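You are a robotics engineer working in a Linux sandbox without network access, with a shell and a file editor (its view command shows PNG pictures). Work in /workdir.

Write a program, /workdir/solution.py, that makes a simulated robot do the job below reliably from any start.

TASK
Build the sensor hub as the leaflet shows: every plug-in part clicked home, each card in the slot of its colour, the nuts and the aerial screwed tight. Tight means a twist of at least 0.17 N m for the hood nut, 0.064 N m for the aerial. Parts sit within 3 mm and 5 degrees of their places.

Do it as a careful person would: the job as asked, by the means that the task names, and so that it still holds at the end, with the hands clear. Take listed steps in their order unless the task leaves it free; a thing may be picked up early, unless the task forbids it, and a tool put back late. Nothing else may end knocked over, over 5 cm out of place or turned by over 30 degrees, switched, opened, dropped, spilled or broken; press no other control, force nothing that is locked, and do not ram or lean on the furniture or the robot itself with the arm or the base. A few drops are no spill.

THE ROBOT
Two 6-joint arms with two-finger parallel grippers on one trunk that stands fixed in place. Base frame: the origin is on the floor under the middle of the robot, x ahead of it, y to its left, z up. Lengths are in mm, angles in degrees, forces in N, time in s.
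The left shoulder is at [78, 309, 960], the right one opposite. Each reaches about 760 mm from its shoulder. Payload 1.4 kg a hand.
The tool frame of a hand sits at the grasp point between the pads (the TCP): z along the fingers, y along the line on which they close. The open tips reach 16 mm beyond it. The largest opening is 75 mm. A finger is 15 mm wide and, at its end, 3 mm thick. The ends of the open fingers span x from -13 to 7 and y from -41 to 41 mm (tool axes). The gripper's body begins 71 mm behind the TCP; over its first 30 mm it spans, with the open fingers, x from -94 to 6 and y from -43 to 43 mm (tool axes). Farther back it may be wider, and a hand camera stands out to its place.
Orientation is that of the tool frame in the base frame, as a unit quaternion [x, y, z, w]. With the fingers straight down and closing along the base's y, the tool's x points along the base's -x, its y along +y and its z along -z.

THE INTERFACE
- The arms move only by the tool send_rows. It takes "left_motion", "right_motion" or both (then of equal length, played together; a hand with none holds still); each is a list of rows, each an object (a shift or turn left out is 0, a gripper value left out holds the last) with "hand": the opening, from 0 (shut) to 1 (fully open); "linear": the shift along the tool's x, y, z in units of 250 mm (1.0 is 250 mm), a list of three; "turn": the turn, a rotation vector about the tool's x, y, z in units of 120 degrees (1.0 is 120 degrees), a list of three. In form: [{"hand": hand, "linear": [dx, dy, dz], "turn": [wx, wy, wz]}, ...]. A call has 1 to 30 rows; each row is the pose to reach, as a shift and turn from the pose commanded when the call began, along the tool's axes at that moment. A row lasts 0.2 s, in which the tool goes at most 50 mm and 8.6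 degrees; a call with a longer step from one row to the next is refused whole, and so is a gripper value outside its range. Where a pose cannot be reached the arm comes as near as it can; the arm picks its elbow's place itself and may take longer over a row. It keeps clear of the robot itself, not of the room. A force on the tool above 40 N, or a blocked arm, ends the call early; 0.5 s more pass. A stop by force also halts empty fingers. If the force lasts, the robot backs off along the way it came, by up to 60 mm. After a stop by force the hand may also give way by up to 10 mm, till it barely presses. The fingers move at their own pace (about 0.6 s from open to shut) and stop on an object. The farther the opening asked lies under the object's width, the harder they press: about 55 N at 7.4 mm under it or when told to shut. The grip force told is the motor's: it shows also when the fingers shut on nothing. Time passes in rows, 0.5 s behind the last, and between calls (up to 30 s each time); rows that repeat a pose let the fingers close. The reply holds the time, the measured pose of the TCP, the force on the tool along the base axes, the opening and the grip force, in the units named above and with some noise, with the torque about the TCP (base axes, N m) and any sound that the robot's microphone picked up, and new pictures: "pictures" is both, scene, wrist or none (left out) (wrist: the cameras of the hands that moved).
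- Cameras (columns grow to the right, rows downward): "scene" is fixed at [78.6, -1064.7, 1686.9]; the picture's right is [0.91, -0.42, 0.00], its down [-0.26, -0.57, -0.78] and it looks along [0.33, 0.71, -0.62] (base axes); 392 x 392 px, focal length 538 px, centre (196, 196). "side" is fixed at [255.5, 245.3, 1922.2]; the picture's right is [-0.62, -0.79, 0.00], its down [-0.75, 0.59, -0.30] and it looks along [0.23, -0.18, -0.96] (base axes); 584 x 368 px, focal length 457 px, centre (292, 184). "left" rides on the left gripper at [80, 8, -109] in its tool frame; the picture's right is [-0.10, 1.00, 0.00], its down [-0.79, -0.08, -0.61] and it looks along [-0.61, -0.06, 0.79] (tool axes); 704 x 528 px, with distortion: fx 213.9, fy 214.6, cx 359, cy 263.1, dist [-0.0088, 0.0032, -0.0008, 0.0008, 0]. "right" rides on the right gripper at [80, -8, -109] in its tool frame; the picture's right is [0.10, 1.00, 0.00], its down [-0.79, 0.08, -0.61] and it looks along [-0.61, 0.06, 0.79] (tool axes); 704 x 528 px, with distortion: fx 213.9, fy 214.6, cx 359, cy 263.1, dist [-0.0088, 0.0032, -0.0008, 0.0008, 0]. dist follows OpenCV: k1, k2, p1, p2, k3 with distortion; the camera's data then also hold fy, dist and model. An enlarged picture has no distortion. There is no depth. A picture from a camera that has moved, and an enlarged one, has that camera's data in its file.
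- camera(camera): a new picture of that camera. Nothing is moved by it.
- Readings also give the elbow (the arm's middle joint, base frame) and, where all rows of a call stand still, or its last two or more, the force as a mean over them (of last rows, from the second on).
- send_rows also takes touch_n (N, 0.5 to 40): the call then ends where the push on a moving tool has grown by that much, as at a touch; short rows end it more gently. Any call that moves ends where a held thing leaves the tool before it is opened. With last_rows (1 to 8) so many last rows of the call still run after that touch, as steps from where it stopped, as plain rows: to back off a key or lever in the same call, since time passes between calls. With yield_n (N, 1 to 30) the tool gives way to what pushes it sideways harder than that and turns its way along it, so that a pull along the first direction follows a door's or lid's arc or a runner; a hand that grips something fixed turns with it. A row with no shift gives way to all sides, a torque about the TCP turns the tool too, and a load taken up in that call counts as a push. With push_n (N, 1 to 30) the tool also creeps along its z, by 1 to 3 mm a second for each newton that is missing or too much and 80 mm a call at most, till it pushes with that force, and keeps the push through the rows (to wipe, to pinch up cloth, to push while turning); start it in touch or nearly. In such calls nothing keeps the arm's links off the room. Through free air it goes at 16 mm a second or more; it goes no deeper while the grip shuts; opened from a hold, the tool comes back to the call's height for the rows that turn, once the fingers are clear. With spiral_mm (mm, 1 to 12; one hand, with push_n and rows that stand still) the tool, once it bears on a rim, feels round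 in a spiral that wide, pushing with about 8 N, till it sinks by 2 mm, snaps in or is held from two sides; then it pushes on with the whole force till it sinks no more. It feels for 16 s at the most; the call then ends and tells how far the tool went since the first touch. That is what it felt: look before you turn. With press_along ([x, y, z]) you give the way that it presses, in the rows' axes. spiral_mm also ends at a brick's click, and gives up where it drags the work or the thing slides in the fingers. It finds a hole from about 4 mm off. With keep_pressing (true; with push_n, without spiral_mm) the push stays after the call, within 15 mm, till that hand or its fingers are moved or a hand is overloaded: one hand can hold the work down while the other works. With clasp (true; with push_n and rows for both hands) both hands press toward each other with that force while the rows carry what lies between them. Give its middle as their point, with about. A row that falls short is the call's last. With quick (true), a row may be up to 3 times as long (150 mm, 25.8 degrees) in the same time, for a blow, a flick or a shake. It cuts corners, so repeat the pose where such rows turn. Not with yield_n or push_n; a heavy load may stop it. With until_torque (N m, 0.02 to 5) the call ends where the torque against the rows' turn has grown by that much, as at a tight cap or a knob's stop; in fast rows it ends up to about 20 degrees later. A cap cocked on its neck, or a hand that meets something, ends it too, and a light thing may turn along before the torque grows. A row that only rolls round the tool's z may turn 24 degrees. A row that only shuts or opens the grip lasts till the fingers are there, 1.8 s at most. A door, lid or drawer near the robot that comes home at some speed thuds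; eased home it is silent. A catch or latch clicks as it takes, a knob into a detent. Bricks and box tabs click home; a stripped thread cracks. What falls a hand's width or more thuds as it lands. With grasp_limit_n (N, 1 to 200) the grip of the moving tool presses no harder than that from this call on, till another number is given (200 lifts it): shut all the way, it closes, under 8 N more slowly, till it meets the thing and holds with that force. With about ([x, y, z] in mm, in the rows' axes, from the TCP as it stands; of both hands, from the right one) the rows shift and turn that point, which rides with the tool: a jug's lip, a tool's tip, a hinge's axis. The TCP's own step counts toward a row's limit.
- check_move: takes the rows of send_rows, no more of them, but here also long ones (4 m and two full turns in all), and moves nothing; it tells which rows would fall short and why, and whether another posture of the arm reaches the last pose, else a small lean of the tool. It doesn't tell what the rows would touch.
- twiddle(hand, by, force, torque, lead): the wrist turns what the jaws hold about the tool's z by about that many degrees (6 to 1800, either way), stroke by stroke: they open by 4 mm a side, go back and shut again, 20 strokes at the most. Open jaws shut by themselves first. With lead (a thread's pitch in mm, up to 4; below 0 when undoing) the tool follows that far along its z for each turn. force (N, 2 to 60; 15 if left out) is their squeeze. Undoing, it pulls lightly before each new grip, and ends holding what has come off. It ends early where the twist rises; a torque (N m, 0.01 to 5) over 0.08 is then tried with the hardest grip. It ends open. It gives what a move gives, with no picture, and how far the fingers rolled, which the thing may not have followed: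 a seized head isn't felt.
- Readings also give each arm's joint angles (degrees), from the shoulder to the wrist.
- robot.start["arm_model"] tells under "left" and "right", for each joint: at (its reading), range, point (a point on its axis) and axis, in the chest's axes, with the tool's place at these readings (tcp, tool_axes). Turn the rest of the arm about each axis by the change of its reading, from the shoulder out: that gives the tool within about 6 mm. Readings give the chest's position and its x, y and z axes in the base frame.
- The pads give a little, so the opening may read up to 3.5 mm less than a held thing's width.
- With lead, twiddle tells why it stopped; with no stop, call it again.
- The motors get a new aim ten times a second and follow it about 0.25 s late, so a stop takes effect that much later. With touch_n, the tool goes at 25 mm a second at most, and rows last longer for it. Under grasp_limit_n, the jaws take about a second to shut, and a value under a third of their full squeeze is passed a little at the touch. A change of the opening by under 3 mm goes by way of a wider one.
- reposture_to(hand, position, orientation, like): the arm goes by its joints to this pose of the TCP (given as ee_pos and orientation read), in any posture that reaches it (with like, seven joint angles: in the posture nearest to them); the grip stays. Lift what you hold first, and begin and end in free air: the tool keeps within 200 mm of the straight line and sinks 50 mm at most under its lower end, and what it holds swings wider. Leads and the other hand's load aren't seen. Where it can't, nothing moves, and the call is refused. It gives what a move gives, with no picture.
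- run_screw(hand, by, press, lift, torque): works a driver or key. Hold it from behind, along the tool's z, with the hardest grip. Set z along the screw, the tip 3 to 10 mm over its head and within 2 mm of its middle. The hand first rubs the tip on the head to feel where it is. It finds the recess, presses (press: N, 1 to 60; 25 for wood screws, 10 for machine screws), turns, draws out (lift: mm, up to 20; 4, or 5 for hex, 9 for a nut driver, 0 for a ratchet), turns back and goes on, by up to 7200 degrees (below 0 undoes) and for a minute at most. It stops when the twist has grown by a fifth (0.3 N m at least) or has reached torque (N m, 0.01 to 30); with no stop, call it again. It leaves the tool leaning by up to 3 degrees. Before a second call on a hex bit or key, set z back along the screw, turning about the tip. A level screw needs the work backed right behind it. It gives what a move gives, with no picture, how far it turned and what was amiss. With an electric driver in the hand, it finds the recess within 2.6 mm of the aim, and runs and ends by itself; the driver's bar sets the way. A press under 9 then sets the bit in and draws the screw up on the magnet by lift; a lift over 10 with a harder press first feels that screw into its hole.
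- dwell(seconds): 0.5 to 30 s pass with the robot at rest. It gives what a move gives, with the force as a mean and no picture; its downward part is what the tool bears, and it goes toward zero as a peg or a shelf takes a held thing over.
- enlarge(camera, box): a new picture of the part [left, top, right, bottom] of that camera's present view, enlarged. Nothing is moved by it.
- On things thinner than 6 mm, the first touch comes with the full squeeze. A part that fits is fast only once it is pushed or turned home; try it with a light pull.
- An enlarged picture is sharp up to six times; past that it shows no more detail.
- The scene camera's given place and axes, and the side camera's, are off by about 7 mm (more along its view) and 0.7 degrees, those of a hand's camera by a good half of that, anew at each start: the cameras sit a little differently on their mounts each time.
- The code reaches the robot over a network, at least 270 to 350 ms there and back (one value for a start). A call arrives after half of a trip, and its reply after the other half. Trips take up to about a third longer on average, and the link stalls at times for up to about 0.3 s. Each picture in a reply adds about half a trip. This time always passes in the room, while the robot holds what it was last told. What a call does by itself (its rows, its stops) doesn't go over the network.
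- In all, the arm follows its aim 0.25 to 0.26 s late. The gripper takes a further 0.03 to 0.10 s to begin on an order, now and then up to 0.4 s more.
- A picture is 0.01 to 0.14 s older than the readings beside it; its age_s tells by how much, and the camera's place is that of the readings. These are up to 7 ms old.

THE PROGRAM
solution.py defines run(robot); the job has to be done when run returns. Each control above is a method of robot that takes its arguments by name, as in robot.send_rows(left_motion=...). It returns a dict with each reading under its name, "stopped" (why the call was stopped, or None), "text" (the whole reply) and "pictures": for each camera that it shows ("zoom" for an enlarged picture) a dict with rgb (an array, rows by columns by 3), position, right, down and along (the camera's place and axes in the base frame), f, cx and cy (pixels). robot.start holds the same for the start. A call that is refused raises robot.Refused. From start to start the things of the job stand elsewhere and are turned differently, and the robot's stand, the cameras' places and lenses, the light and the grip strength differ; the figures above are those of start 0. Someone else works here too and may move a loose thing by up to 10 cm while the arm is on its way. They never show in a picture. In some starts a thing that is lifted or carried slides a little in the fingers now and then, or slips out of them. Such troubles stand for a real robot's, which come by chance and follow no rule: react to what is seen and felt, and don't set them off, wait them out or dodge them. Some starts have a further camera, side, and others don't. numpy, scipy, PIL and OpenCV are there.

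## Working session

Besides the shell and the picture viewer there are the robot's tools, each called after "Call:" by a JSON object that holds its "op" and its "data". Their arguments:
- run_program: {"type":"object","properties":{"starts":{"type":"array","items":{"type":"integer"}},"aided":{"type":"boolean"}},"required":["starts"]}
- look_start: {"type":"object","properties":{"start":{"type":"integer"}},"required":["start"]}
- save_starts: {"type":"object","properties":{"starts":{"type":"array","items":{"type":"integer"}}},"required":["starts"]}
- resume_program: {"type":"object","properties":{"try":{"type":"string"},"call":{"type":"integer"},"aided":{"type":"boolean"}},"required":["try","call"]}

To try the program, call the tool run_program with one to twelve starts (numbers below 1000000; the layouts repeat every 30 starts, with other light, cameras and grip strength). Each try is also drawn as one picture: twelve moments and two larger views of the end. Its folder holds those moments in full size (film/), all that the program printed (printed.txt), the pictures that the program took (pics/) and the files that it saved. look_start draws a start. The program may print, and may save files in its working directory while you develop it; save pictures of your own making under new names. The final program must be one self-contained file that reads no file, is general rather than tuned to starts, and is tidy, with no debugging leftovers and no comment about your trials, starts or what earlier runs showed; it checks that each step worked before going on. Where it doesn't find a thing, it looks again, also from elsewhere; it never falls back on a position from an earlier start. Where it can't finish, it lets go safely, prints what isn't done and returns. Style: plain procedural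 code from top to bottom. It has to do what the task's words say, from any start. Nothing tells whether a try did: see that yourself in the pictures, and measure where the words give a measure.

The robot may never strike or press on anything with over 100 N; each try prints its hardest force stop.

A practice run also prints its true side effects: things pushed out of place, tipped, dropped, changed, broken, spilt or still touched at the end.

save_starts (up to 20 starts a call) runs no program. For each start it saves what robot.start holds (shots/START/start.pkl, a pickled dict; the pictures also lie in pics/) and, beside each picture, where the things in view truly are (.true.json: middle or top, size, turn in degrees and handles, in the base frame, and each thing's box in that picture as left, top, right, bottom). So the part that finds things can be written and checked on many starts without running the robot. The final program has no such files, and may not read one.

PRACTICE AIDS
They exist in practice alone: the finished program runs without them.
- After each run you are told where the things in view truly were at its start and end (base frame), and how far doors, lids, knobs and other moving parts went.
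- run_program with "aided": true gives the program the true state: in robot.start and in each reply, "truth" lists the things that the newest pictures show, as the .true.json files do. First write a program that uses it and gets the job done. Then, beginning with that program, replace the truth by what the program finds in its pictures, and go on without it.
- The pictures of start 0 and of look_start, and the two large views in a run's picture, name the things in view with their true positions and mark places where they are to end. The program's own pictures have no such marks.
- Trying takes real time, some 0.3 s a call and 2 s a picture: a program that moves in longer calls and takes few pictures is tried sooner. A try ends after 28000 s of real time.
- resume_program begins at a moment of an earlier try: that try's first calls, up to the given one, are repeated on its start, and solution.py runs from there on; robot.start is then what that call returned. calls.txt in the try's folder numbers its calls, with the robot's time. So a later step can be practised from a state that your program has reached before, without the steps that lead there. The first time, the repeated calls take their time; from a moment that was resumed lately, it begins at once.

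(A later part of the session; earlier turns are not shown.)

```bash
cd /workdir && cat src/c_models.py src/e_state.py
```

```text
# ---------------------------------------------------------------- shapes of the things

COLOURS = {
    'table': (140, 146, 144), 'pcb': (25, 85, 58), 'cream': (190, 182, 150), 'green': (55, 150, 70),
    'black': (28, 28, 30), 'white': (200, 200, 195), 'gold': (185, 145, 50), 'metal': (165, 165, 178),
    'post': (120, 122, 118), 'blue': (35, 90, 180), 'yellow': (210, 175, 35), 'red': (180, 40, 40),
    'orange': (215, 105, 30), 'purple': (115, 40, 160), 'hood': (50, 80, 120), 'brown': (90, 55, 30),
    'finger': (40, 40, 40)}
MATERIALS = list(COLOURS)
CARDS = ('blue', 'yellow', 'red')


def solid(points, material, radius=0.0):
    """A convex body: its corners, face planes, edges with their two faces, and edge radius."""
    points = np.array(points, float)
    hull = ConvexHull(points)
    planes, face = np.unique(hull.equations.round(5) + 0.0, axis=0, return_inverse=True)
    edges = [[*(set(corners) & set(hull.simplices[j])), face[i], face[j]]
             for i, corners in enumerate(hull.simplices) for j in hull.neighbors[i] if face[i] < face[j]]
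    return {'points': points, 'planes': planes, 'edges': np.array(edges), 'radius': radius,
            'material': MATERIALS.index(material)}


def box(xs, ys, zs, material, radius=0.0):
    return solid(list(itertools.product(xs, ys, zs)), material, radius)


def span(middle, size):
    return middle - size / 2, middle + size / 2


def rod(x, y, zs, width, material, sides=16, top=None, phase=0.0):
    angles = (np.arange(sides) + phase) * 2 * np.pi / sides
    return solid([(x + w / 2 * np.cos(a), y + w / 2 * np.sin(a), z)
                  for z, w in zip(zs, (width, top or width)) for a in angles], material)


def wall(xs, ys, height, material, inner):
    """A socket's wall, chamfered at the top on its inner side (an axis and a sign)."""
    points = [(x, y, z) for x in xs for y in ys for z in (0, height - 1.2, height)]
    axis, sign = inner
    edge = (xs, ys)[axis][sign > 0]
    return solid([np.array(p) - np.eye(3)[axis] * sign * 1.2 * (p[2] == height and p[axis] == edge)
                  for p in points], material)


def socket(x, y, length, width, height, material, key=None):
    xs, ys = span(x, length), span(y, width)
    fronts = [xs] if key is None else [(xs[0], x + key - 2.1), (x + key + 2.1, xs[1])]
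    return [wall((xs[0], xs[0] + 2), ys, height, material, (0, 1)),
            wall((xs[1] - 2, xs[1]), ys, height, material, (0, -1)),
            wall(xs, (ys[1] - 2, ys[1]), height, material, (1, -1))] + [
        wall(part, (ys[0], ys[0] + 2), height, material, (1, 1)) for part in fronts]


def finger_shape(width):
    """Both fingers at an opening and the gripper's body, in the tool frame."""
    sections = [(16, -7, 0, 2), (-10, -30.4, 0.8, 6.5), (-30, -47.8, 2, 14.8), (-50, -75, 4.1, 23.3), (-62, -94, 4.6, 24)]
    shape = [box((-96, 8), (-62, 62), (-100, -60), 'finger')]
    for side in (-1, 1):
        rings = [[(x, side * (width / 2 + y), z) for x in (back, 6) for y in (inner, outer)]
                 for z, back, inner, outer in sections]
        shape += [solid(a + b, 'finger') for a, b in zip(rings, rings[1:])]
    return shape


def card_shape(colour):
    return [box((-0.7, 0.7), (-28, 28), (6, 34), colour), box((-0.7, 0.7), (-28, 8.7), (0, 6), colour),
            box((-0.7, 0.7), (10.7, 28), (0, 6), colour), box((-6, 6), (-16, 16), (34, 44), colour, 1),
            box((-0.8, 0.8), (-18.8, 6.2), (0.6, 5.5), 'gold'), box((-0.8, 0.8), (11.5, 21.7), (0.6, 5.5), 'gold'),
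            rod(0, 10, (44, 44.1), 5.5, 'white')]


# Where the plug-in parts go on the board, and the sockets' length, width, height, material and key.
PLACES = {'blue': [(-95, 20)], 'yellow': [(-67, 20)], 'red': [(-39, 20)],
          'relay': [(98, 38), (66, 38), (34, 38)], 'fuse': [(82, -3), (42, -3)],
          'flex': [(-96, -48), (-64, -48), (-32, -48), (0, -48)], 'terminal': [(32, -48), (64, -48), (96, -48)]}
SOCKETS = {'relay': (19.6, 32.6, 7, 'black', 3.8), 'fuse': (30.6, 14.6, 6, 'black', None),
           'flex': (28.6, 16.6, 4.2, 'cream', 5), 'terminal': (26.6, 18.6, 6, 'green', 5)}
PLATE = 16.7
PINS = [(-109, 58), (109, -12)]
STANDOFFS = [(x, y) for x in (-109, 0, 109) for y in (-58, 58)] + PINS[1:]
POSTS = [(-125, 24), (125, 24)]


def board_shape():
    shape = [box((-115, 115), (-65, 65), (-1.6, 0), 'pcb'), box((-14, 8), (-11.5, 27.5), (0, 24.4), 'black', 1),
             box(span(-3, 18.5), span(8, 7.5), (24.4, 24.45), 'white')]
    shape += [rod(x, y, (0, 0.05), 7.7, 'gold') for x, y in PINS]
    shape += [box(span(x, 7.8), span(-31, 4.4), (0, 1), 'black') for x in range(-100, 100, 32)]
    for colour in CARDS:
        x, y = PLACES[colour][0]
        shape += [box(span(x, 18.6), span(y, 69.3), (0, 0.05), colour), box(span(x, 6.2), span(y, 50), (0, 7.6), 'black')]
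        shape += [box(span(x, 7.7), span(y + side * 28.3, 6.6), (0, 20), 'white') for side in (-1, 1)]
    return shape + [body for kind in SOCKETS for x, y in PLACES[kind] for body in socket(x, y, *SOCKETS[kind])]


def chassis_shape():
    return ([box((-145, 145), (-75, 75), (4.5, PLATE - 1), 'table'), box((-145, 145), (-75, 75), (PLATE - 1, PLATE), 'metal', 0.5)]
            + [rod(x, y, (PLATE, PLATE + 9), 8.5, 'gold', 6, phase=0.5) for x, y in STANDOFFS]
            + [rod(x, y, (PLATE + 9, PLATE + 14.5), 3.7, 'post', 8) for x, y in PINS]
            + [rod(x, y, (PLATE, PLATE + 63.6), 11.2, 'post', 6, phase=0.5) for x, y in POSTS]
            + [rod(x, y, (PLATE + 63.6, PLATE + 79.5), 6, 'post', 8) for x, y in POSTS])


def hood_shape():
    return [box((-138, 138), (-38, 47), (0, 65.4), 'hood', 1), box((-138, 138), (-47, 46.9), (7.2, 65.5), 'hood', 1),
            box(span(0, 53), span(0, 16), (65.5, 80.5), 'black', 1.5), box(span(-70, 67), span(-30, 14.7), (65.5, 65.55), 'white'),
            rod(75, 0, (65.5, 68), 12.2, 'gold', 6, phase=0.5), rod(75, 0, (68, 76.5), 5, 'gold', 8),
            *[rod(x, 0, (65.5, 65.55), 5.8, 'black') for x, _ in POSTS]]


SHAPES = {
    'chassis': chassis_shape(), 'board': board_shape(), 'hood': hood_shape(),
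    **{colour: card_shape(colour) for colour in CARDS},
    'relay': [box((-7.5, 7.5), (-14, 14), (4.2, 27), 'orange', 1), box(span(0, 14.7), span(0, 27.5), (0, 4.2), 'black'),
              box(span(3.8, 3.3), (-16, -14), (1, 4.4), 'orange'), box(span(0, 6.8), span(-10.8, 3.4), (27, 27.1), 'white')],
    'fuse': [box((-13, 13), (-5, 5), (0, 18), 'purple', 1)] + [box(span(x, 6.1), (-5.1, 5.1), (0, 3.7), 'white') for x in (-8, 8)],
    'flex': [box((-12, 12), (-6, 6), (0, 12), 'cream', 1), box(span(5, 2.7), (-8, -6), (1, 4), 'cream'),
             box(span(-5.5, 9.8), (-0.2, 0.2), (12, 31.4), 'brown'), box(span(-5.5, 9.7), span(0, 3.9), (31.4, 38), 'black', 0.5)],
    'terminal': [box((-11, 11), (-7, 7), (0, 18), 'green', 1), box(span(5, 3), (-9, -7), (1, 5), 'green')]
    + [box(span(x, 4), (-7.1, -7), (8.5, 13.5), 'black') for x in (-7.1, 0, 7.1)]
    + [rod(x, 1, (18, 18.2), 4.5, 'white') for x in (-7.1, 0, 7.1)],
    'nut': [rod(0, 0, (0, 10.5), 22, 'black', 20)],
    'aerial': [rod(0, 0, (0, 9), 11, 'gold'), rod(0, 0, (9, 21), 11, 'black'), rod(0, 0, (21, 26), 11, 'black', top=7.1),
               rod(0, 0, (26, 55), 7.1, 'black', top=5.9), rod(0, 0, (55, 57), 5.9, 'black', top=2.9)]}
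CORNERS = {kind: np.concatenate([body['points'] for body in shape]) for kind, shape in SHAPES.items()}
MIDDLES = {kind: (points.min(0) + points.max(0)) / 2 for kind, points in CORNERS.items()}
COUNTS = {'chassis': 1, 'board': 1, 'hood': 1, **{kind: len(PLACES[kind]) for kind in PLACES}, 'nut': 2, 'aerial': 1}
WRIST = [box((-76, -12), (-32, 32), (-205, -100), 'finger'), box((-140, -12), (-36, 36), (-205, -132), 'finger'),
         box((8, 66), (-22, 22), (-125, -80), 'finger'), box((64, 96), (-24, 24), (-126, -94), 'finger')]


def skin(shape):
    """Points on the surface of a shape, for finding how near something comes to it."""
    cloud = []
    for body in shape:
        low, high = body['points'].min(0), body['points'].max(0)
        if high[2] - low[2] > 0.3:
            spacing = 2.5 if (high - low).max() < 100 else 5
            axes = [np.linspace(a, b, int((b - a) / spacing) + 2) for a, b in zip(low, high)]
            grid = np.stack(np.meshgrid(*axes), -1).reshape(-1, 3)
            cloud += [grid[(grid == high).any(1) | (grid == low)[:, :2].any(1)]]
    return np.concatenate(cloud)


SKINS = {kind: skin(shape) for kind, shape in SHAPES.items()}


# ---------------------------------------------------------------- what is known: one Kalman filter for arms and things

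# An arm's errors: of its base, its joints' zeros, its tool, a part that changes as it moves, and its camera's mount.
ARM_SPREAD = vec(6, 6, 7, 0.6, 0.6, 0.6, 0.2, 0.4, 0.8, 2.5, 1.2, 2.5, 2.3, 2.3, 2.3,
                 0.8, 0.8, 0.8, 0.25, 0.25, 0.25, 3, 3, 3, 0.4, 0.4, 0.4)
SLOTS = {'left': np.arange(27), 'right': np.arange(27, 54)}
WORLD = {}
ARMS = {}
THINGS = []


def begin(robot):
    kinds = [kind for kind, count in COUNTS.items() for _ in range(count)]
    THINGS[:] = [{'kind': kind, 'slots': 54 + 6 * i + np.arange(6), 'found': False, 'hand': None, 'home': False, 'failed': []}
                 for i, kind in enumerate(kinds)]
    spread = np.concatenate([ARM_SPREAD, ARM_SPREAD, np.zeros(6 * len(kinds))])
    WORLD.update(robot=robot, state=0 * spread, spread=np.diag(spread ** 2), heard=[], views=[])
    for hand in HANDS:
        WORLD['state'][SLOTS[hand][2]] = -5
        ARMS[hand] = {'held': None, 'q': np.zeros(6), 'sag': np.zeros(6), 'synced': False}
    take_readings(robot.start)


def take_readings(reply):
    for hand, arm in ARMS.items():
        if hand + '_ee_pos' in reply:
            q = np.delete(reply[hand + '_joint angles'], 2).astype(float)
            place = apply(shoulder(hand), chain(hand, q)[:3, 3])
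            rates = np.array([apply(shoulder(hand), chain(hand, q + 0.01 * e)[:3, 3]) - place for e in np.eye(6)]) * 100
            q += rates @ np.linalg.solve(rates.T @ rates + 30 * np.eye(3), reply[hand + '_ee_pos'] - place)
            kept, drift = np.exp(-max(0, np.abs(q - arm['q']).max() - 0.3) / 25), SLOTS[hand][15:21]
            WORLD['state'][drift] *= kept
            WORLD['spread'][drift] *= kept
            WORLD['spread'][:, drift] *= kept
            WORLD['spread'][drift, drift] += (1 - kept ** 2) * ARM_SPREAD[15:21] ** 2
            arm.update(q=q, width=reply[hand + '_grip_width'])


def call(name, **arguments):
    reply = getattr(WORLD['robot'], name)(**arguments)
    take_readings(reply)
    WORLD['heard'] += re.findall(r'snap|pop|crack', ' '.join(re.findall(r'heard:.*', reply['text'])))
    return reply


def arm_ends(hand):
    error = WORLD['state'][SLOTS[hand]]
    return shoulder(hand) @ from_twist(error[:6]), error[6:12], shift(*error[12:15]) @ from_twist(error[15:21])


def tool_pose(hand, q=None):
    """Where the tool truly is at the joint readings q, or now."""
    base, zeros, tool = arm_ends(hand)
    return base @ chain(hand, (ARMS[hand]['q'] if q is None else q) + zeros) @ tool


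def joints_for(hand, pose):
    base, zeros, tool = arm_ends(hand)
    return unchain(hand, inv(base) @ pose @ inv(tool)) - zeros


def lens(hand):
    error = WORLD['state'][SLOTS[hand]]
    return shift(*error[21:24]) @ mount(hand) @ turn(*error[24:])


def camera_pose(hand, q=None):
    return tool_pose(hand, q) @ lens(hand)


def own_pose(thing):
    """A thing's pose on its carrier."""
    return thing['anchor'] @ from_twist(WORLD['state'][thing['slots']])


def carrier_of(thing):
    """The pose of what a thing moves with: the hand that holds it, the chassis once it is home, or else the room."""
    return tool_pose(thing['hand']) if thing['hand'] else own_pose(the('chassis')) if thing['home'] else np.eye(4)


def pose_of(thing):
    return carrier_of(thing) @ own_pose(thing)


def place_of(thing):
    return apply(pose_of(thing), MIDDLES[thing['kind']])


def loosen(thing, slack):
    """Adds doubt to a thing's pose; slack holds shifts and turns along the axes of the room."""
    axes = np.kron(np.eye(2), pose_of(thing)[:3, :3])
    WORLD['spread'][np.ix_(thing['slots'], thing['slots'])] += axes.T @ np.diag(np.square(slack)) @ axes


def set_pose(thing, pose, slack, hand=None, home=False):
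    thing.update(found=True, hand=hand, home=home)
    thing['anchor'] = inv(carrier_of(thing)) @ pose
    WORLD['state'][thing['slots']] = 0
    WORLD['spread'][thing['slots']] = WORLD['spread'][:, thing['slots']] = 0
    loosen(thing, slack)


def things_of(*kinds):
    return [thing for thing in THINGS if thing['kind'] in kinds]


def the(kind):
    return things_of(kind)[0]


def known(*skipped):
    return [thing for thing in THINGS if thing['found'] and not any(thing is other for other in skipped)]


def linearised(function, slots):
    """A pose that depends on the state, and the rates of its twist."""
    pose, rates, state = function(), np.zeros((6, len(WORLD['state']))), WORLD['state']
    for slot in slots:
        state[slot] += 0.01
        rates[:, slot] = twist(inv(pose) @ function()) * 100
        state[slot] -= 0.01
    return pose, rates


def correct(rates, residual, noise, gate):
    """The filter's update. A measurement far outside what was expected is left out."""
    spread = WORLD['spread']
    inverse = np.linalg.inv(rates @ spread @ rates.T + noise)
    surprise = residual @ inverse @ residual
    if surprise < gate:
        gain = spread @ rates.T @ inverse / max(1, surprise / 25)
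        WORLD['state'] += gain @ residual
        spread = spread - gain @ rates @ spread
        WORLD['spread'] = (spread + spread.T) / 2
    return surprise < gate
```

```bash
cd /workdir && cat src/d_vision.py src/g_look.py
```

```text
# ---------------------------------------------------------------- fitting a shape to a picture

def features(rgb):
    """Brightness and two colour ratios, all logarithmic, so that shade and colour cast only shift them."""
    r, g, b = np.moveaxis(np.log(np.asarray(rgb, np.float32) + 10), -1, 0)
    return np.stack([0.15 * (r + g + b), r - g, b - g], -1)


TINTS = features(list(COLOURS.values()))


def project(picture, points):
    return points[..., :2] / np.maximum(points[..., 2:], 1) * picture['f'] + (picture['cx'], picture['cy'])


def rays(picture, pixels):
    flat = (pixels - vec(picture['cx'], picture['cy'])) / picture['f']
    return np.concatenate([flat, np.ones(flat.shape[:-1] + (1,))], -1)


def sample(image, pixels):
    where = (pixels - 0.5).astype(np.float32)
    return cv2.remap(image, where[..., 0], where[..., 1], cv2.INTER_LINEAR, borderMode=cv2.BORDER_REPLICATE)


def in_frame(picture, pixels, border=3):
    height, width = picture['rgb'].shape[:2]
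    return ((pixels > border) & (pixels < (width - border, height - border))).all(-1)


def cast(picture, scene, pixels):
    """Depth and material at the pixels, for a list of shapes with their poses in the camera's frame."""
    ray = rays(picture, pixels)
    depth, material = np.full(len(ray), np.inf), np.zeros(len(ray), int)
    for shape, pose in scene:
        eye = inv(pose)[:3, 3]
        local = ray @ pose[:3, :3]
        for body in shape:
            corners = project(picture, apply(pose, body['points']))
            near = np.flatnonzero(((pixels >= corners.min(0)) & (pixels <= corners.max(0))).all(1))
            if len(near):
                rate = local[near] @ body['planes'][:, :3].T + 1e-12
                t = -(body['planes'][:, :3] @ eye + body['planes'][:, 3]) / rate
                enter = np.where(rate < 0, t, 0).max(1)
                hit = (enter < np.where(rate > 0, t, np.inf).min(1)) & (enter < depth[near])
                depth[near[hit]], material[near[hit]] = enter[hit], body['material']
    return depth, material


def outline(picture, shape, pose, others, spacing):
    """Points on the shape's visible borders between two materials, with the contrast to expect there."""
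    eye = inv(pose)[:3, 3]
    found = []
    for index, body in enumerate(shape):
        a, b, first, second = body['edges'].T
        points, normals = body['points'], body['planes'][:, :3]
        facing = normals @ eye + body['planes'][:, 3] > 0
        corners = project(picture, apply(pose, points))
        counts = np.clip(np.linalg.norm(corners[a] - corners[b], axis=1) / spacing, 1, 150).astype(int)
        counts *= facing[first] != facing[second]
        edge = np.repeat(np.arange(len(a)), counts)
        along = (np.arange(len(edge)) - np.repeat(counts.cumsum() - counts, counts) + 0.5) / counts[edge]
        run = points[b[edge]] - points[a[edge]]
        point = points[a[edge]] + along[:, None] * run
        outward = normals[first[edge]] + normals[second[edge]]
        across = unit(np.cross(point - eye, run))
        across *= np.sign((across * outward).sum(1, keepdims=True))
        found.append((point, point + body['radius'] * (across - outward), across,
                      np.stack([0 * edge + index, a[edge], b[edge], along], 1)))
    sharp, point, across, ident = map(np.concatenate, zip(*found))
    seen = apply(pose, sharp)
    pixel = project(picture, seen)
    normal = unit(project(picture, apply(pose, sharp + 0.1 * across)) - pixel)
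    keep = in_frame(picture, pixel) & (seen[:, 2] > 20)
    point, seen, pixel, normal, ident, sharp = point[keep], seen[keep], pixel[keep], normal[keep], ident[keep], sharp[keep]
    depth, material = cast(picture, [(shape, pose), *others], np.concatenate([pixel - normal, pixel + normal]))
    depth, material = depth.reshape(2, -1), material.reshape(2, -1)
    own = np.array([body['material'] for body in shape])[ident[:, 0].astype(int)]
    keep = (depth.min(0) > seen[:, 2] - 1.5 - 4 * seen[:, 2] / picture['f']) & (material[0] == own)
    keep &= (material[0] != material[1]) & (material[1] != MATERIALS.index('finger'))
    outline.ident = (ident[keep], (point - sharp)[keep])
    return point[keep], normal[keep], (TINTS[material[1]] - TINTS[material[0]])[keep]


def smoothed(picture, blur):
    if ('smooth', blur) not in picture:
        picture['smooth', blur] = cv2.GaussianBlur(features(picture['rgb']), (0, 0), blur)
    return picture['smooth', blur]


def responses(picture, pixel, normal, contrast, reach, blur):
    """How well the picture shows the expected contrast at steps along each point's normal."""
    step = max(0.5, blur / 2)
    offsets = np.arange(-np.ceil(reach / step), np.ceil(reach / step) + 1) * step
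    line = pixel[:, None] + offsets[:, None] * normal[:, None]
    gap, image = (0.7 + blur) * normal[:, None], smoothed(picture, blur)
    sideways = gap[..., ::-1] * (1.5, -1.5)
    change = sum(sample(image, line + gap + k * sideways) - sample(image, line - gap + k * sideways)
                 for k in (-1, 0, 1)) / 3
    size = np.linalg.norm(contrast, axis=1)[:, None]
    along = (change * contrast[:, None]).sum(2) / size
    agreement = np.clip(along / (np.linalg.norm(change, axis=2) + 1e-6), 0, 1)
    return offsets, along * agreement ** 2 / size


def best_shift(picture, pixel, normal, contrast, reach):
    """The shift of the whole outline in the picture at which most of it meets an edge."""
    stride = max(1.5, reach / 25)
    offsets, response = responses(picture, pixel, normal, contrast, reach, 1.5)
    response = maximum_filter1d(np.clip(response, 0, 0.35), 2 * round(stride) + 1)
    shifts = np.stack(np.meshgrid(*[np.arange(-reach, reach + 1, stride)] * 2), -1).reshape(-1, 2)
    shifts = shifts[np.linalg.norm(shifts, axis=1) <= reach]
    column = np.rint((normal @ shifts.T - offsets[0]) / (offsets[1] - offsets[0])).astype(int)
    votes = np.take_along_axis(response, np.clip(column, 0, len(offsets) - 1), 1).mean(0)
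    return shifts[np.argmax(votes * (1 - 0.15 * (shifts ** 2).sum(1) / reach ** 2))]


def fit(picture, shape, guess, spread, others=(), search=12):
    """Fits a shape's pose (camera frame) to a picture, from a guess with that covariance and up to search px off.

    Gives the pose, the share of the outline that was found, the measured twist from the guess and its covariance."""
    pose, share, information, prior = guess, 0.0, np.zeros((6, 6)), np.linalg.inv(spread)
    for width in [width for width, beyond in ((0, 12), (24, 60), (12, 9)) if search > beyond] + [6, 3, 2]:
        point, normal, contrast = outline(picture, shape, pose, others, 4 if 0 < width < 6 else 7)
        if len(point) < 12:
            share = 0.0
            break
        pixel = project(picture, apply(pose, point))
        if width == 0:
            offsets = (normal @ best_shift(picture, pixel, normal, contrast, search))[:, None]
            strength, width = np.ones_like(offsets), 6
        else:
            steps, response = responses(picture, pixel, normal, contrast, width + 1.5, np.clip(width / 8, 0.7, 1.5))
            left, middle, right = response[:, :-2], response[:, 1:-1], response[:, 2:]
            peak = (middle > left) & (middle >= right) & (middle > 0.07) & (middle > 0.25 * response.max(1)[:, None])
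            offsets = steps[1:-1] + (steps[1] - steps[0]) * np.clip(
                (right - left) / (2 * (2 * middle - left - right) + 1e-9), -1, 1)
            strength = peak * np.minimum(middle, 0.4) / 0.4
        rate = np.stack([((project(picture, apply(pose @ from_twist(0.01 * e), point)) - pixel) * normal).sum(1)
                         for e in np.eye(6)], 1) * 100
        change, before = np.zeros(6), twist(inv(guess) @ pose)
        for sigma in width * vec(1, 0.7, 0.5, 0.4, 0.3, 0.3):
            weight = strength * (np.exp(-0.5 * ((offsets - (rate @ change)[:, None]) / sigma) ** 2) if offsets.shape[1] > 1 else 1)
            total = weight.sum(1)
            wanted = (weight * offsets).sum(1) / (total + 1e-9)
            trust = total / (total + 0.1) / max(1, len(point) / 40) / max(0.5, width / 4) ** 2
            information = (rate.T * trust) @ rate
            change = np.linalg.solve(information + prior, (rate.T * trust) @ wanted - prior @ before)
        pose = pose @ from_twist(change)
        share = float(((strength > 0) & (np.abs(offsets - (rate @ change)[:, None]) < 1.5)).any(1).mean())
        fit.last = (point, normal, pixel + wanted[:, None] * normal, total / (total + 0.1), outline.ident)
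    noise, moved = np.linalg.inv(information + 1e-4 * np.eye(6)), twist(inv(guess) @ pose)
    return pose, share, moved + noise @ prior @ moved, noise + (shape_error(pose, point) if share else 0)


def shape_error(pose, points):
    """The covariance that small faults of a shape add to a fit: they tell most on a small thing's distance and tilt."""
    middle, small = points.mean(0), (33 / max(25, norm(np.ptp(points, axis=0)))) ** 2
    turns = np.hstack([np.cross(middle, np.radians(np.eye(3))), np.eye(3)]) * (0.1 + 3 * small)
    away = np.pad(middle - inv(pose)[:3, 3], (0, 3)) * (0.005 + 0.025 * small)
    return turns.T @ turns + np.outer(away, away) + np.diag(vec(0.15, 0.15, 0.15, 0, 0, 0) ** 2)


def support(picture, shape, pose, others):
    """How much speaks for a pose: the outline that the picture shows, less a price for all of it."""
    point, normal, contrast = outline(picture, shape, pose, others, 3)
    if len(point) < 12:
        return 0.0
    response = responses(picture, project(picture, apply(pose, point)), normal, contrast, 1.5, 1.0)[1]
    return float((np.clip(response.max(1) / 0.3, 0, 1) - 0.45).sum())


# ---------------------------------------------------------------- looking with the hand cameras

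def snap(hand, points, margin=0.0):
    """An enlarged picture from the hand's camera that shows the points, with a margin (mm) round them."""
    local = apply(inv(camera_pose(hand)), np.atleast_2d(points))
    depth = np.maximum(local[:, 2:], 30)
    pixels, room = local[:, :2] / depth * 214 + (359, 263), margin * 214 / depth
    low, high = np.maximum((pixels - room).min(0), 0), np.minimum((pixels + room).max(0), (704, 528))
    half = np.clip(((high - low) / (704, 528)).max(), 1 / 6, 1) * vec(352, 264)
    middle = np.clip((low + high) / 2, half, (704, 528) - half)
    return enlarged(hand, [*(middle - half), *(middle + half)])


def enlarged(hand, corners):
    picture = dict(call('enlarge', camera=hand, box=[float(value) for value in corners])['pictures']['zoom'])
    given = frame(picture['position'], np.stack([picture['right'], picture['down'], picture['along']], 1))
    picture.update(hand=hand, q=unchain(hand, inv(shoulder(hand)) @ given @ inv(mount(hand))), width=ARMS[hand]['width'])
    return picture


def seen_from(picture, thing):
    if thing['hand'] == picture['hand']:
        return inv(lens(picture['hand'])) @ own_pose(thing)
    return inv(camera_pose(picture['hand'], picture['q'])) @ pose_of(thing)


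def scenery(picture, thing=None):
    """The fingers and the other things in view, in the camera's frame."""
    hand = picture['hand']
    scene = [(finger_shape(picture['width']), inv(lens(hand))),
             (gripper(ARMS[OTHER[hand]]['width']), inv(camera_pose(hand, picture['q'])) @ tool_pose(OTHER[hand]))]
    scene += [(SHAPES[other['kind']], seen_from(picture, other)) for other in known(thing)]
    corners = [apply(pose, np.concatenate([body['points'] for body in shape])) for shape, pose in scene]
    size = picture['rgb'].shape[1::-1]
    return [item for item, points in zip(scene, corners) if points[:, 2].max() > 20
            and (project(picture, points).max(0) > 0).all() and (project(picture, points).min(0) < size).all()]


def measure(picture, shape, function, slots, others, least, gate):
    """Fits a shape whose pose in the camera's frame is a function of the state, and corrects the state by it."""
    guess, rates = linearised(function, slots)
    expected = rates @ WORLD['spread'] @ rates.T
    doubt = np.sqrt(np.linalg.eigvalsh(expected[:3, :3]).max()) * picture['f'] / max(guess[2, 3], 60)
    pose, share, found, noise = fit(picture, shape, guess, 4 * expected + np.diag([0.25] * 6), others, min(4 * doubt + 6, 200))
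    return share >= least and correct(rates, found, noise, gate)


def register(picture, thing, least=0.55, gate=50):
    slots = [SLOTS[hand] for hand in {picture['hand'], thing['hand']} - {None}] + [thing['slots']]
    slots = np.concatenate(slots + [the('chassis')['slots']] * thing['home'])
    return measure(picture, SHAPES[thing['kind']], lambda: seen_from(picture, thing), slots, scenery(picture, thing), least, gate)


def observe(hand, thing, margin=10, least=0.55):
    """Takes a picture of a thing and corrects its pose. Tells whether it was seen where it should be."""
    return register(snap(hand, apply(pose_of(thing), CORNERS[thing['kind']]), margin), thing, least)


def find_fingers(hand):
    picture = snap(hand, apply(tool_pose(hand), np.array([(0, -ARMS[hand]['width'] / 2, 0), (0, ARMS[hand]['width'] / 2, 0)])), 40)
    return measure(picture, finger_shape(picture['width']), lambda: inv(lens(hand)), SLOTS[hand][21:], (), 0.4, 60)
```

```bash
cd /workdir && cat src/f_move.py src/h_plan.py
```

```text
# ---------------------------------------------------------------- moving the arms

def sync(hand):
    """Gives the arm an absolute command, so that the command that later rows start from is known."""
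    arm = ARMS[hand]
    arm['aim'] = np.clip(arm['q'], LOWEST + 1, HIGHEST - 1)
    pose = shoulder(hand) @ chain(hand, arm['aim'])
    try:
        call('reposture_to', hand=hand, position=pose[:3, 3].tolist(),
             orientation=Rotation.from_matrix(pose[:3, :3]).as_quat().tolist())
        arm['synced'] = True
    except WORLD['robot'].Refused:
        arm['synced'] = False


def paced(hand, aims, pace):
    """Joint commands, one a row, that pass through the aims at no more than pace (mm a row)."""
    rows = []
    for a, b in zip(aims, aims[1:]):
        poses = np.array([chain(hand, q) for q in np.linspace(a, b, 7)])
        steps = twist(inv(poses[:-1]) @ poses[1:])
        length = 6 * max(np.linalg.norm(steps[:, :3], axis=1).max(), 5.5 * np.linalg.norm(steps[:, 3:], axis=1).max())
        rows += list(np.linspace(a, b, int(length / pace) + 2)[1:])
    return rows


def play(rows, opening=None, **options):
    """Runs each hand's command through its list of joint aims, one a row. Gives the last reply."""
    count = max(map(len, rows.values()))
    for first in range(0, count, 30):
        motions = {}
        for hand, aims in rows.items():
            part = [np.clip(aims[min(i, len(aims) - 1)], LOWEST - 2, HIGHEST + 1) for i in range(first, min(count, first + 30))]
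            steps = twist(inv(chain(hand, ARMS[hand]['aim'])) @ np.array([chain(hand, q) for q in part]))
            motions[hand + '_motion'] = [{'linear': (s[:3] / 250).tolist(), 'turn': (s[3:] / 120).tolist()} for s in steps]
            if opening is not None:
                motions[hand + '_motion'][0]['hand'] = float(np.clip(opening / 75, 0, 1))
            ARMS[hand]['aim'] = part[-1]
        reply = call('send_rows', **motions, **options)
        if reply['stopped']:
            for hand in rows:
                ARMS[hand].update(aim=ARMS[hand]['q'], synced=False)
            break
    return reply


def follow(paths, pace=42, **options):
    """Takes each hand along a path of joint readings. The command leads each joint by its sag and its friction."""
    rows = {}
    for hand, path in paths.items():
        q, aims = ARMS[hand]['q'], [ARMS[hand]['aim']]
        for goal in path:
            aims.append(goal + ARMS[hand]['sag'] + 0.8 * FRICTION * np.clip((goal - q) / 0.5, -1, 1))
            q = goal
        rows[hand] = paced(hand, aims, pace) + aims[-1:]
    return play(rows, **options)


def line(hand, *poses, step=25):
    """Joint readings along straight lines from the tool's present pose through the poses."""
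    path, here = [], tool_pose(hand)
    for pose in poses:
        change = twist(inv(here) @ pose)
        count = int(max(norm(change[:3]), 4 * norm(change[3:])) / step) + 1
        path += [joints_for(hand, here @ from_twist(change * (i + 1) / count)) for i in range(count)]
        here = pose
    return path


def slide(hand, *poses, pace=25, **options):
    return follow({hand: line(hand, *poses)}, pace, **options)


def straining(hand, point, force):
    """How far the command has to lead the joints for the tool to bear on a point with a force."""
    q, local = ARMS[hand]['q'], apply(inv(tool_pose(hand)), point)
    levers = np.array([apply(tool_pose(hand, q + 0.01 * e), local) - point for e in np.eye(6)]) * 100
    return np.degrees(np.degrees(levers @ force / 1000) / STIFFNESS)


def wiggle(hand, aims, size=1.5, **options):
    """Goes through the aims with a small tremor that dies away, so that no joint stays stuck by its friction."""
    aims = [aims[0]] * (len(aims) % 2) + list(aims) + [aims[-1]] * 6
    sizes = np.minimum(size, np.linspace(0.5 + 0.12 * len(aims), 0.6, len(aims))) * (-1) ** np.arange(len(aims))
    return play({hand: [aim + k * FRICTION * (1, 1, -1, 1, 1, 1) for aim, k in zip(aims, sizes)] + aims[-1:]}, **options)


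def miss_of(hand, pose, point):
    """How far off the pose the tool is: sideways at the point, in height, and in angle."""
    error = tool_pose(hand) @ inv(pose)
    off = apply(error, point) - point
    return norm(off[:2]), off[2], norm(rotvec(error))


def settle(hand, pose, within=0.6, tries=4, point=None):
    """Brings the tool to a pose nearby in free air, learning how far the joints sag there."""
    arm = ARMS[hand]
    for attempt in range(tries):
        path = line(hand, pose, step=5)
        wiggle(hand, [q + arm['sag'] for q in path + path[-1:] * (4 - len(path))])
        sideways, height, angle = miss_of(hand, pose, pose[:3, 3] if point is None else point)
        arm['sag'] += (0.9 if max(sideways, abs(height) / 2) > 1.5 else 0.5) * np.clip(arm['aim'] - arm['q'] - arm['sag'], -1, 1)
        if max(sideways, abs(height) / 2.5, angle) < within:
            return True
    return False


def bear(hand, pose, point, force, rows=8, size=1.5):
    """Moves a little way to a pose, trembling, and bears down on whatever holds the tool back with up to that force."""
    arm, strain = ARMS[hand], straining(hand, point, vec(0, 0, -force))
    path = [q + arm['sag'] for q in line(hand, pose, step=2)]
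    return wiggle(hand, path + [path[-1] + strain * min(1, (i + 1) / 5) for i in range(rows)], size)


def grip(hand, opening, **options):
    return call('send_rows', **{hand + '_motion': [{'hand': float(np.clip(opening / 75, 0, 1))}]}, **options)


# ---------------------------------------------------------------- free space and grasps

# The middle of what the fingers pinch, its size, and how low the fingertips go on it.
HOLDS = {'relay': (0, 0, 15, 28, 11), 'fuse': (0, 0, 26, 10, 7.8), 'flex': (0, 0, 24, 12, 5.7), 'terminal': (0, 0, 22, 14, 7.8),
         'board': (-3, 8, 22, 39, 6), 'hood': (0, 0, 53, 15.5, 67.5), 'nut': (0, 0, 22, 22, 2), 'aerial': (0, 0, 11, 11, 7),
         **{colour: (0, 0, 12, 32, 32) for colour in CARDS}}
TILTS = (-24, -12, 0, 10, 20, 28, 36, 44, 51, 58, 65)
PARKED = {hand: shift(250, 520 * s, 1000) @ pointing(40 * s, 10) for hand, s in SIDE.items()}
GRIPPERS = {}


def gripper(opening):
    key = round(opening)
    if key not in GRIPPERS:
        GRIPPERS[key] = finger_shape(key) + WRIST
    return GRIPPERS[key]


def pinch(x, y, low, heading, tilt):
    """The tool's pose with the fingertips over a point and their lowest corner at a height."""
    corner = 6.5 * np.clip(tilt / 40, -1, 1)
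    rise = (6.5 - abs(corner)) * abs(np.sin(np.radians(tilt)))
    return shift(x, y, low + rise) @ pointing(heading, tilt) @ shift(0.5 - corner, 0, -16)


def grasps_for(kind):
    """The ways to hold a thing: the tool's pose in the thing's frame, the width pinched, and a cost."""
    x, y, length, width, low = HOLDS[kind]
    headings = range(0, 360, 20 if kind in ('nut', 'aerial') else 90)
    return [{'pose': pinch(x, y, low, heading, tilt), 'width': length if heading % 180 else width,
             'cost': (tilt / 30) ** 2 + (tilt < 0) * 0.5} for heading in headings for tilt in TILTS]


def obstacles(*skipped):
    return np.concatenate([np.zeros((0, 3))] + [apply(pose_of(thing), SKINS[thing['kind']]) for thing in known(*skipped) if not thing['hand']])


def clearance(bodies, pose, cloud, enough=20.0):
    """How far convex bodies at a pose stay from the table and from a cloud of points."""
    corners = [apply(pose, body['points']) for body in bodies]
    low, high = np.min([c.min(0) for c in corners], 0), np.max([c.max(0) for c in corners], 0)
    gap, near = min(enough, low[2] - TABLE), cloud[cloud[:, 2] > low[2] - enough]
    near = near[((near > low - enough) & (near < high + enough)).all(1)]
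    for body, points in zip(bodies, corners):
        close = near[((near > points.min(0) - gap) & (near < points.max(0) + gap)).all(1)]
        if len(close):
            gap = min(gap, (apply(inv(pose), close) @ body['planes'][:, :3].T + body['planes'][:, 3]).max(1).min())
    return gap


def load_of(hand):
    """The gripper's bodies and the box round what it holds."""
    thing, bodies = ARMS[hand]['held'], gripper(ARMS[hand]['width'])
    if thing is None:
        return bodies
    corners = CORNERS[thing['kind']]
    return bodies + [solid(apply(own_pose(thing), box(*zip(corners.min(0), corners.max(0)), 'black')['points']), 'black')]


def limited(q):
    return np.clip(q, LOWEST + 1, HIGHEST - 1)


def route(hand, goal):
    """A path of joint readings to a tool pose: up, over everything in the way, and down."""
    start, bodies, cloud = tool_pose(hand), load_of(hand), np.concatenate([obstacles(), arm_points(OTHER[hand])])
    far = norm(twist(inv(start) @ goal) * (1, 1, 1, 2, 2, 2)) > 90
    needed = min(15, clearance(bodies, start, cloud) - 1, clearance(bodies, goal, cloud) - 1)
    points, best = np.concatenate([body['points'] for body in bodies]), None
    for height in range(int(TABLE), 1061, 30):
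        up, down = ([limited(joints_for(hand, shift(0, 0, z - pose[2, 3]) @ pose))
                     for z in np.linspace(pose[2, 3], max(height, pose[2, 3]), int(max(0, height - pose[2, 3]) / 45 + 1.99))]
                    for pose in (start, goal))
        across = [tool_pose(hand, q) for q in np.linspace(up[-1], down[-1], int(np.abs(up[-1] - down[-1]).max() / 3) + 3)]
        gap = min(apply(pose, points)[:, 2].min() for pose in across) - TABLE - 45 if far else 20
        if gap > 0:
            gap = min(clearance(bodies, pose, cloud) for pose in across) - (15 if far else needed)
        if best is None or gap > best[0]:
            best = gap, up[1:] + down[::-1]
        if gap >= 0:
            break
    return best[1]


def arm_points(hand):
    """Points over an arm's gripper and along its links."""
    q = ARMS[hand]['q']
    elbow = apply(shoulder(hand) @ turn(0, 0, -SIDE[hand] * q[0]) @ shift(20, 0, 0) @ turn(0, q[1], 0), vec(0, 0, 264))
    links = np.linspace(elbow, apply(tool_pose(hand), vec(-80, 0, -166)), 12)
    links = (links[:, None] + 35 * np.vstack([np.eye(3), -np.eye(3)])).reshape(-1, 3)
    edges = [np.linspace(body['points'][a], body['points'][b], 6) for body in load_of(hand) for a, b, _, _ in body['edges']]
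    return np.concatenate([links, apply(tool_pose(hand), np.concatenate(edges))])


def park(hand):
    if norm(tool_pose(hand)[:3, 3] - PARKED[hand][:3, 3]) > 40:
        travel(hand, PARKED[hand], alone=False)


def travel(hand, goal, opening=None, alone=True):
    """Goes to a pose through free air. Unless both hands are to work together, the other one makes way first."""
    if alone:
        park(OTHER[hand])
    if not ARMS[hand]['synced']:
        sync(hand)
    follow({hand: route(hand, goal)}, opening=opening)


def viewpoint(hand, target, distance, steep=45, heading=None):
    """A tool pose from which the hand's camera sees a point past its own fingers and the other arm."""
    outward = np.degrees(np.arctan2(*(target - shoulder(hand)[:3, 3])[1::-1]))
    options, other = [], arm_points(OTHER[hand])
    for yaw, tilt, far in itertools.product(outward + np.arange(-90, 91, 15), range(-20, 51, 10), distance * vec(1, 1.25, 1.6, 2.2)):
        aim = pointing(yaw, tilt)
        pose = shift(*target) @ aim @ inv(shift(*lens(hand)[:3, 3] + far * vec(-0.31, 0, 0.95)))
        q = joints_for(hand, pose)
        if leeway(q) > 3:
            options.append((far / distance * 2 + abs(tilt + 18 - steep) / 30 + abs(wrap(yaw - (outward if heading is None else heading))) / 60, pose))
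    cloud = obstacles()
    for _, pose in sorted(options, key=lambda option: option[0]):
        sight = np.linspace((pose @ lens(hand))[:3, 3], target, 30)[:-int(1500 / distance)]
        if (clearance(load_of(hand), pose, cloud, 25) > 20 and clearance(load_of(hand), pose, other, 50) > 45
                and np.linalg.norm(sight[:, None] - other, axis=2).min() > 15):
            return pose
    return None
```

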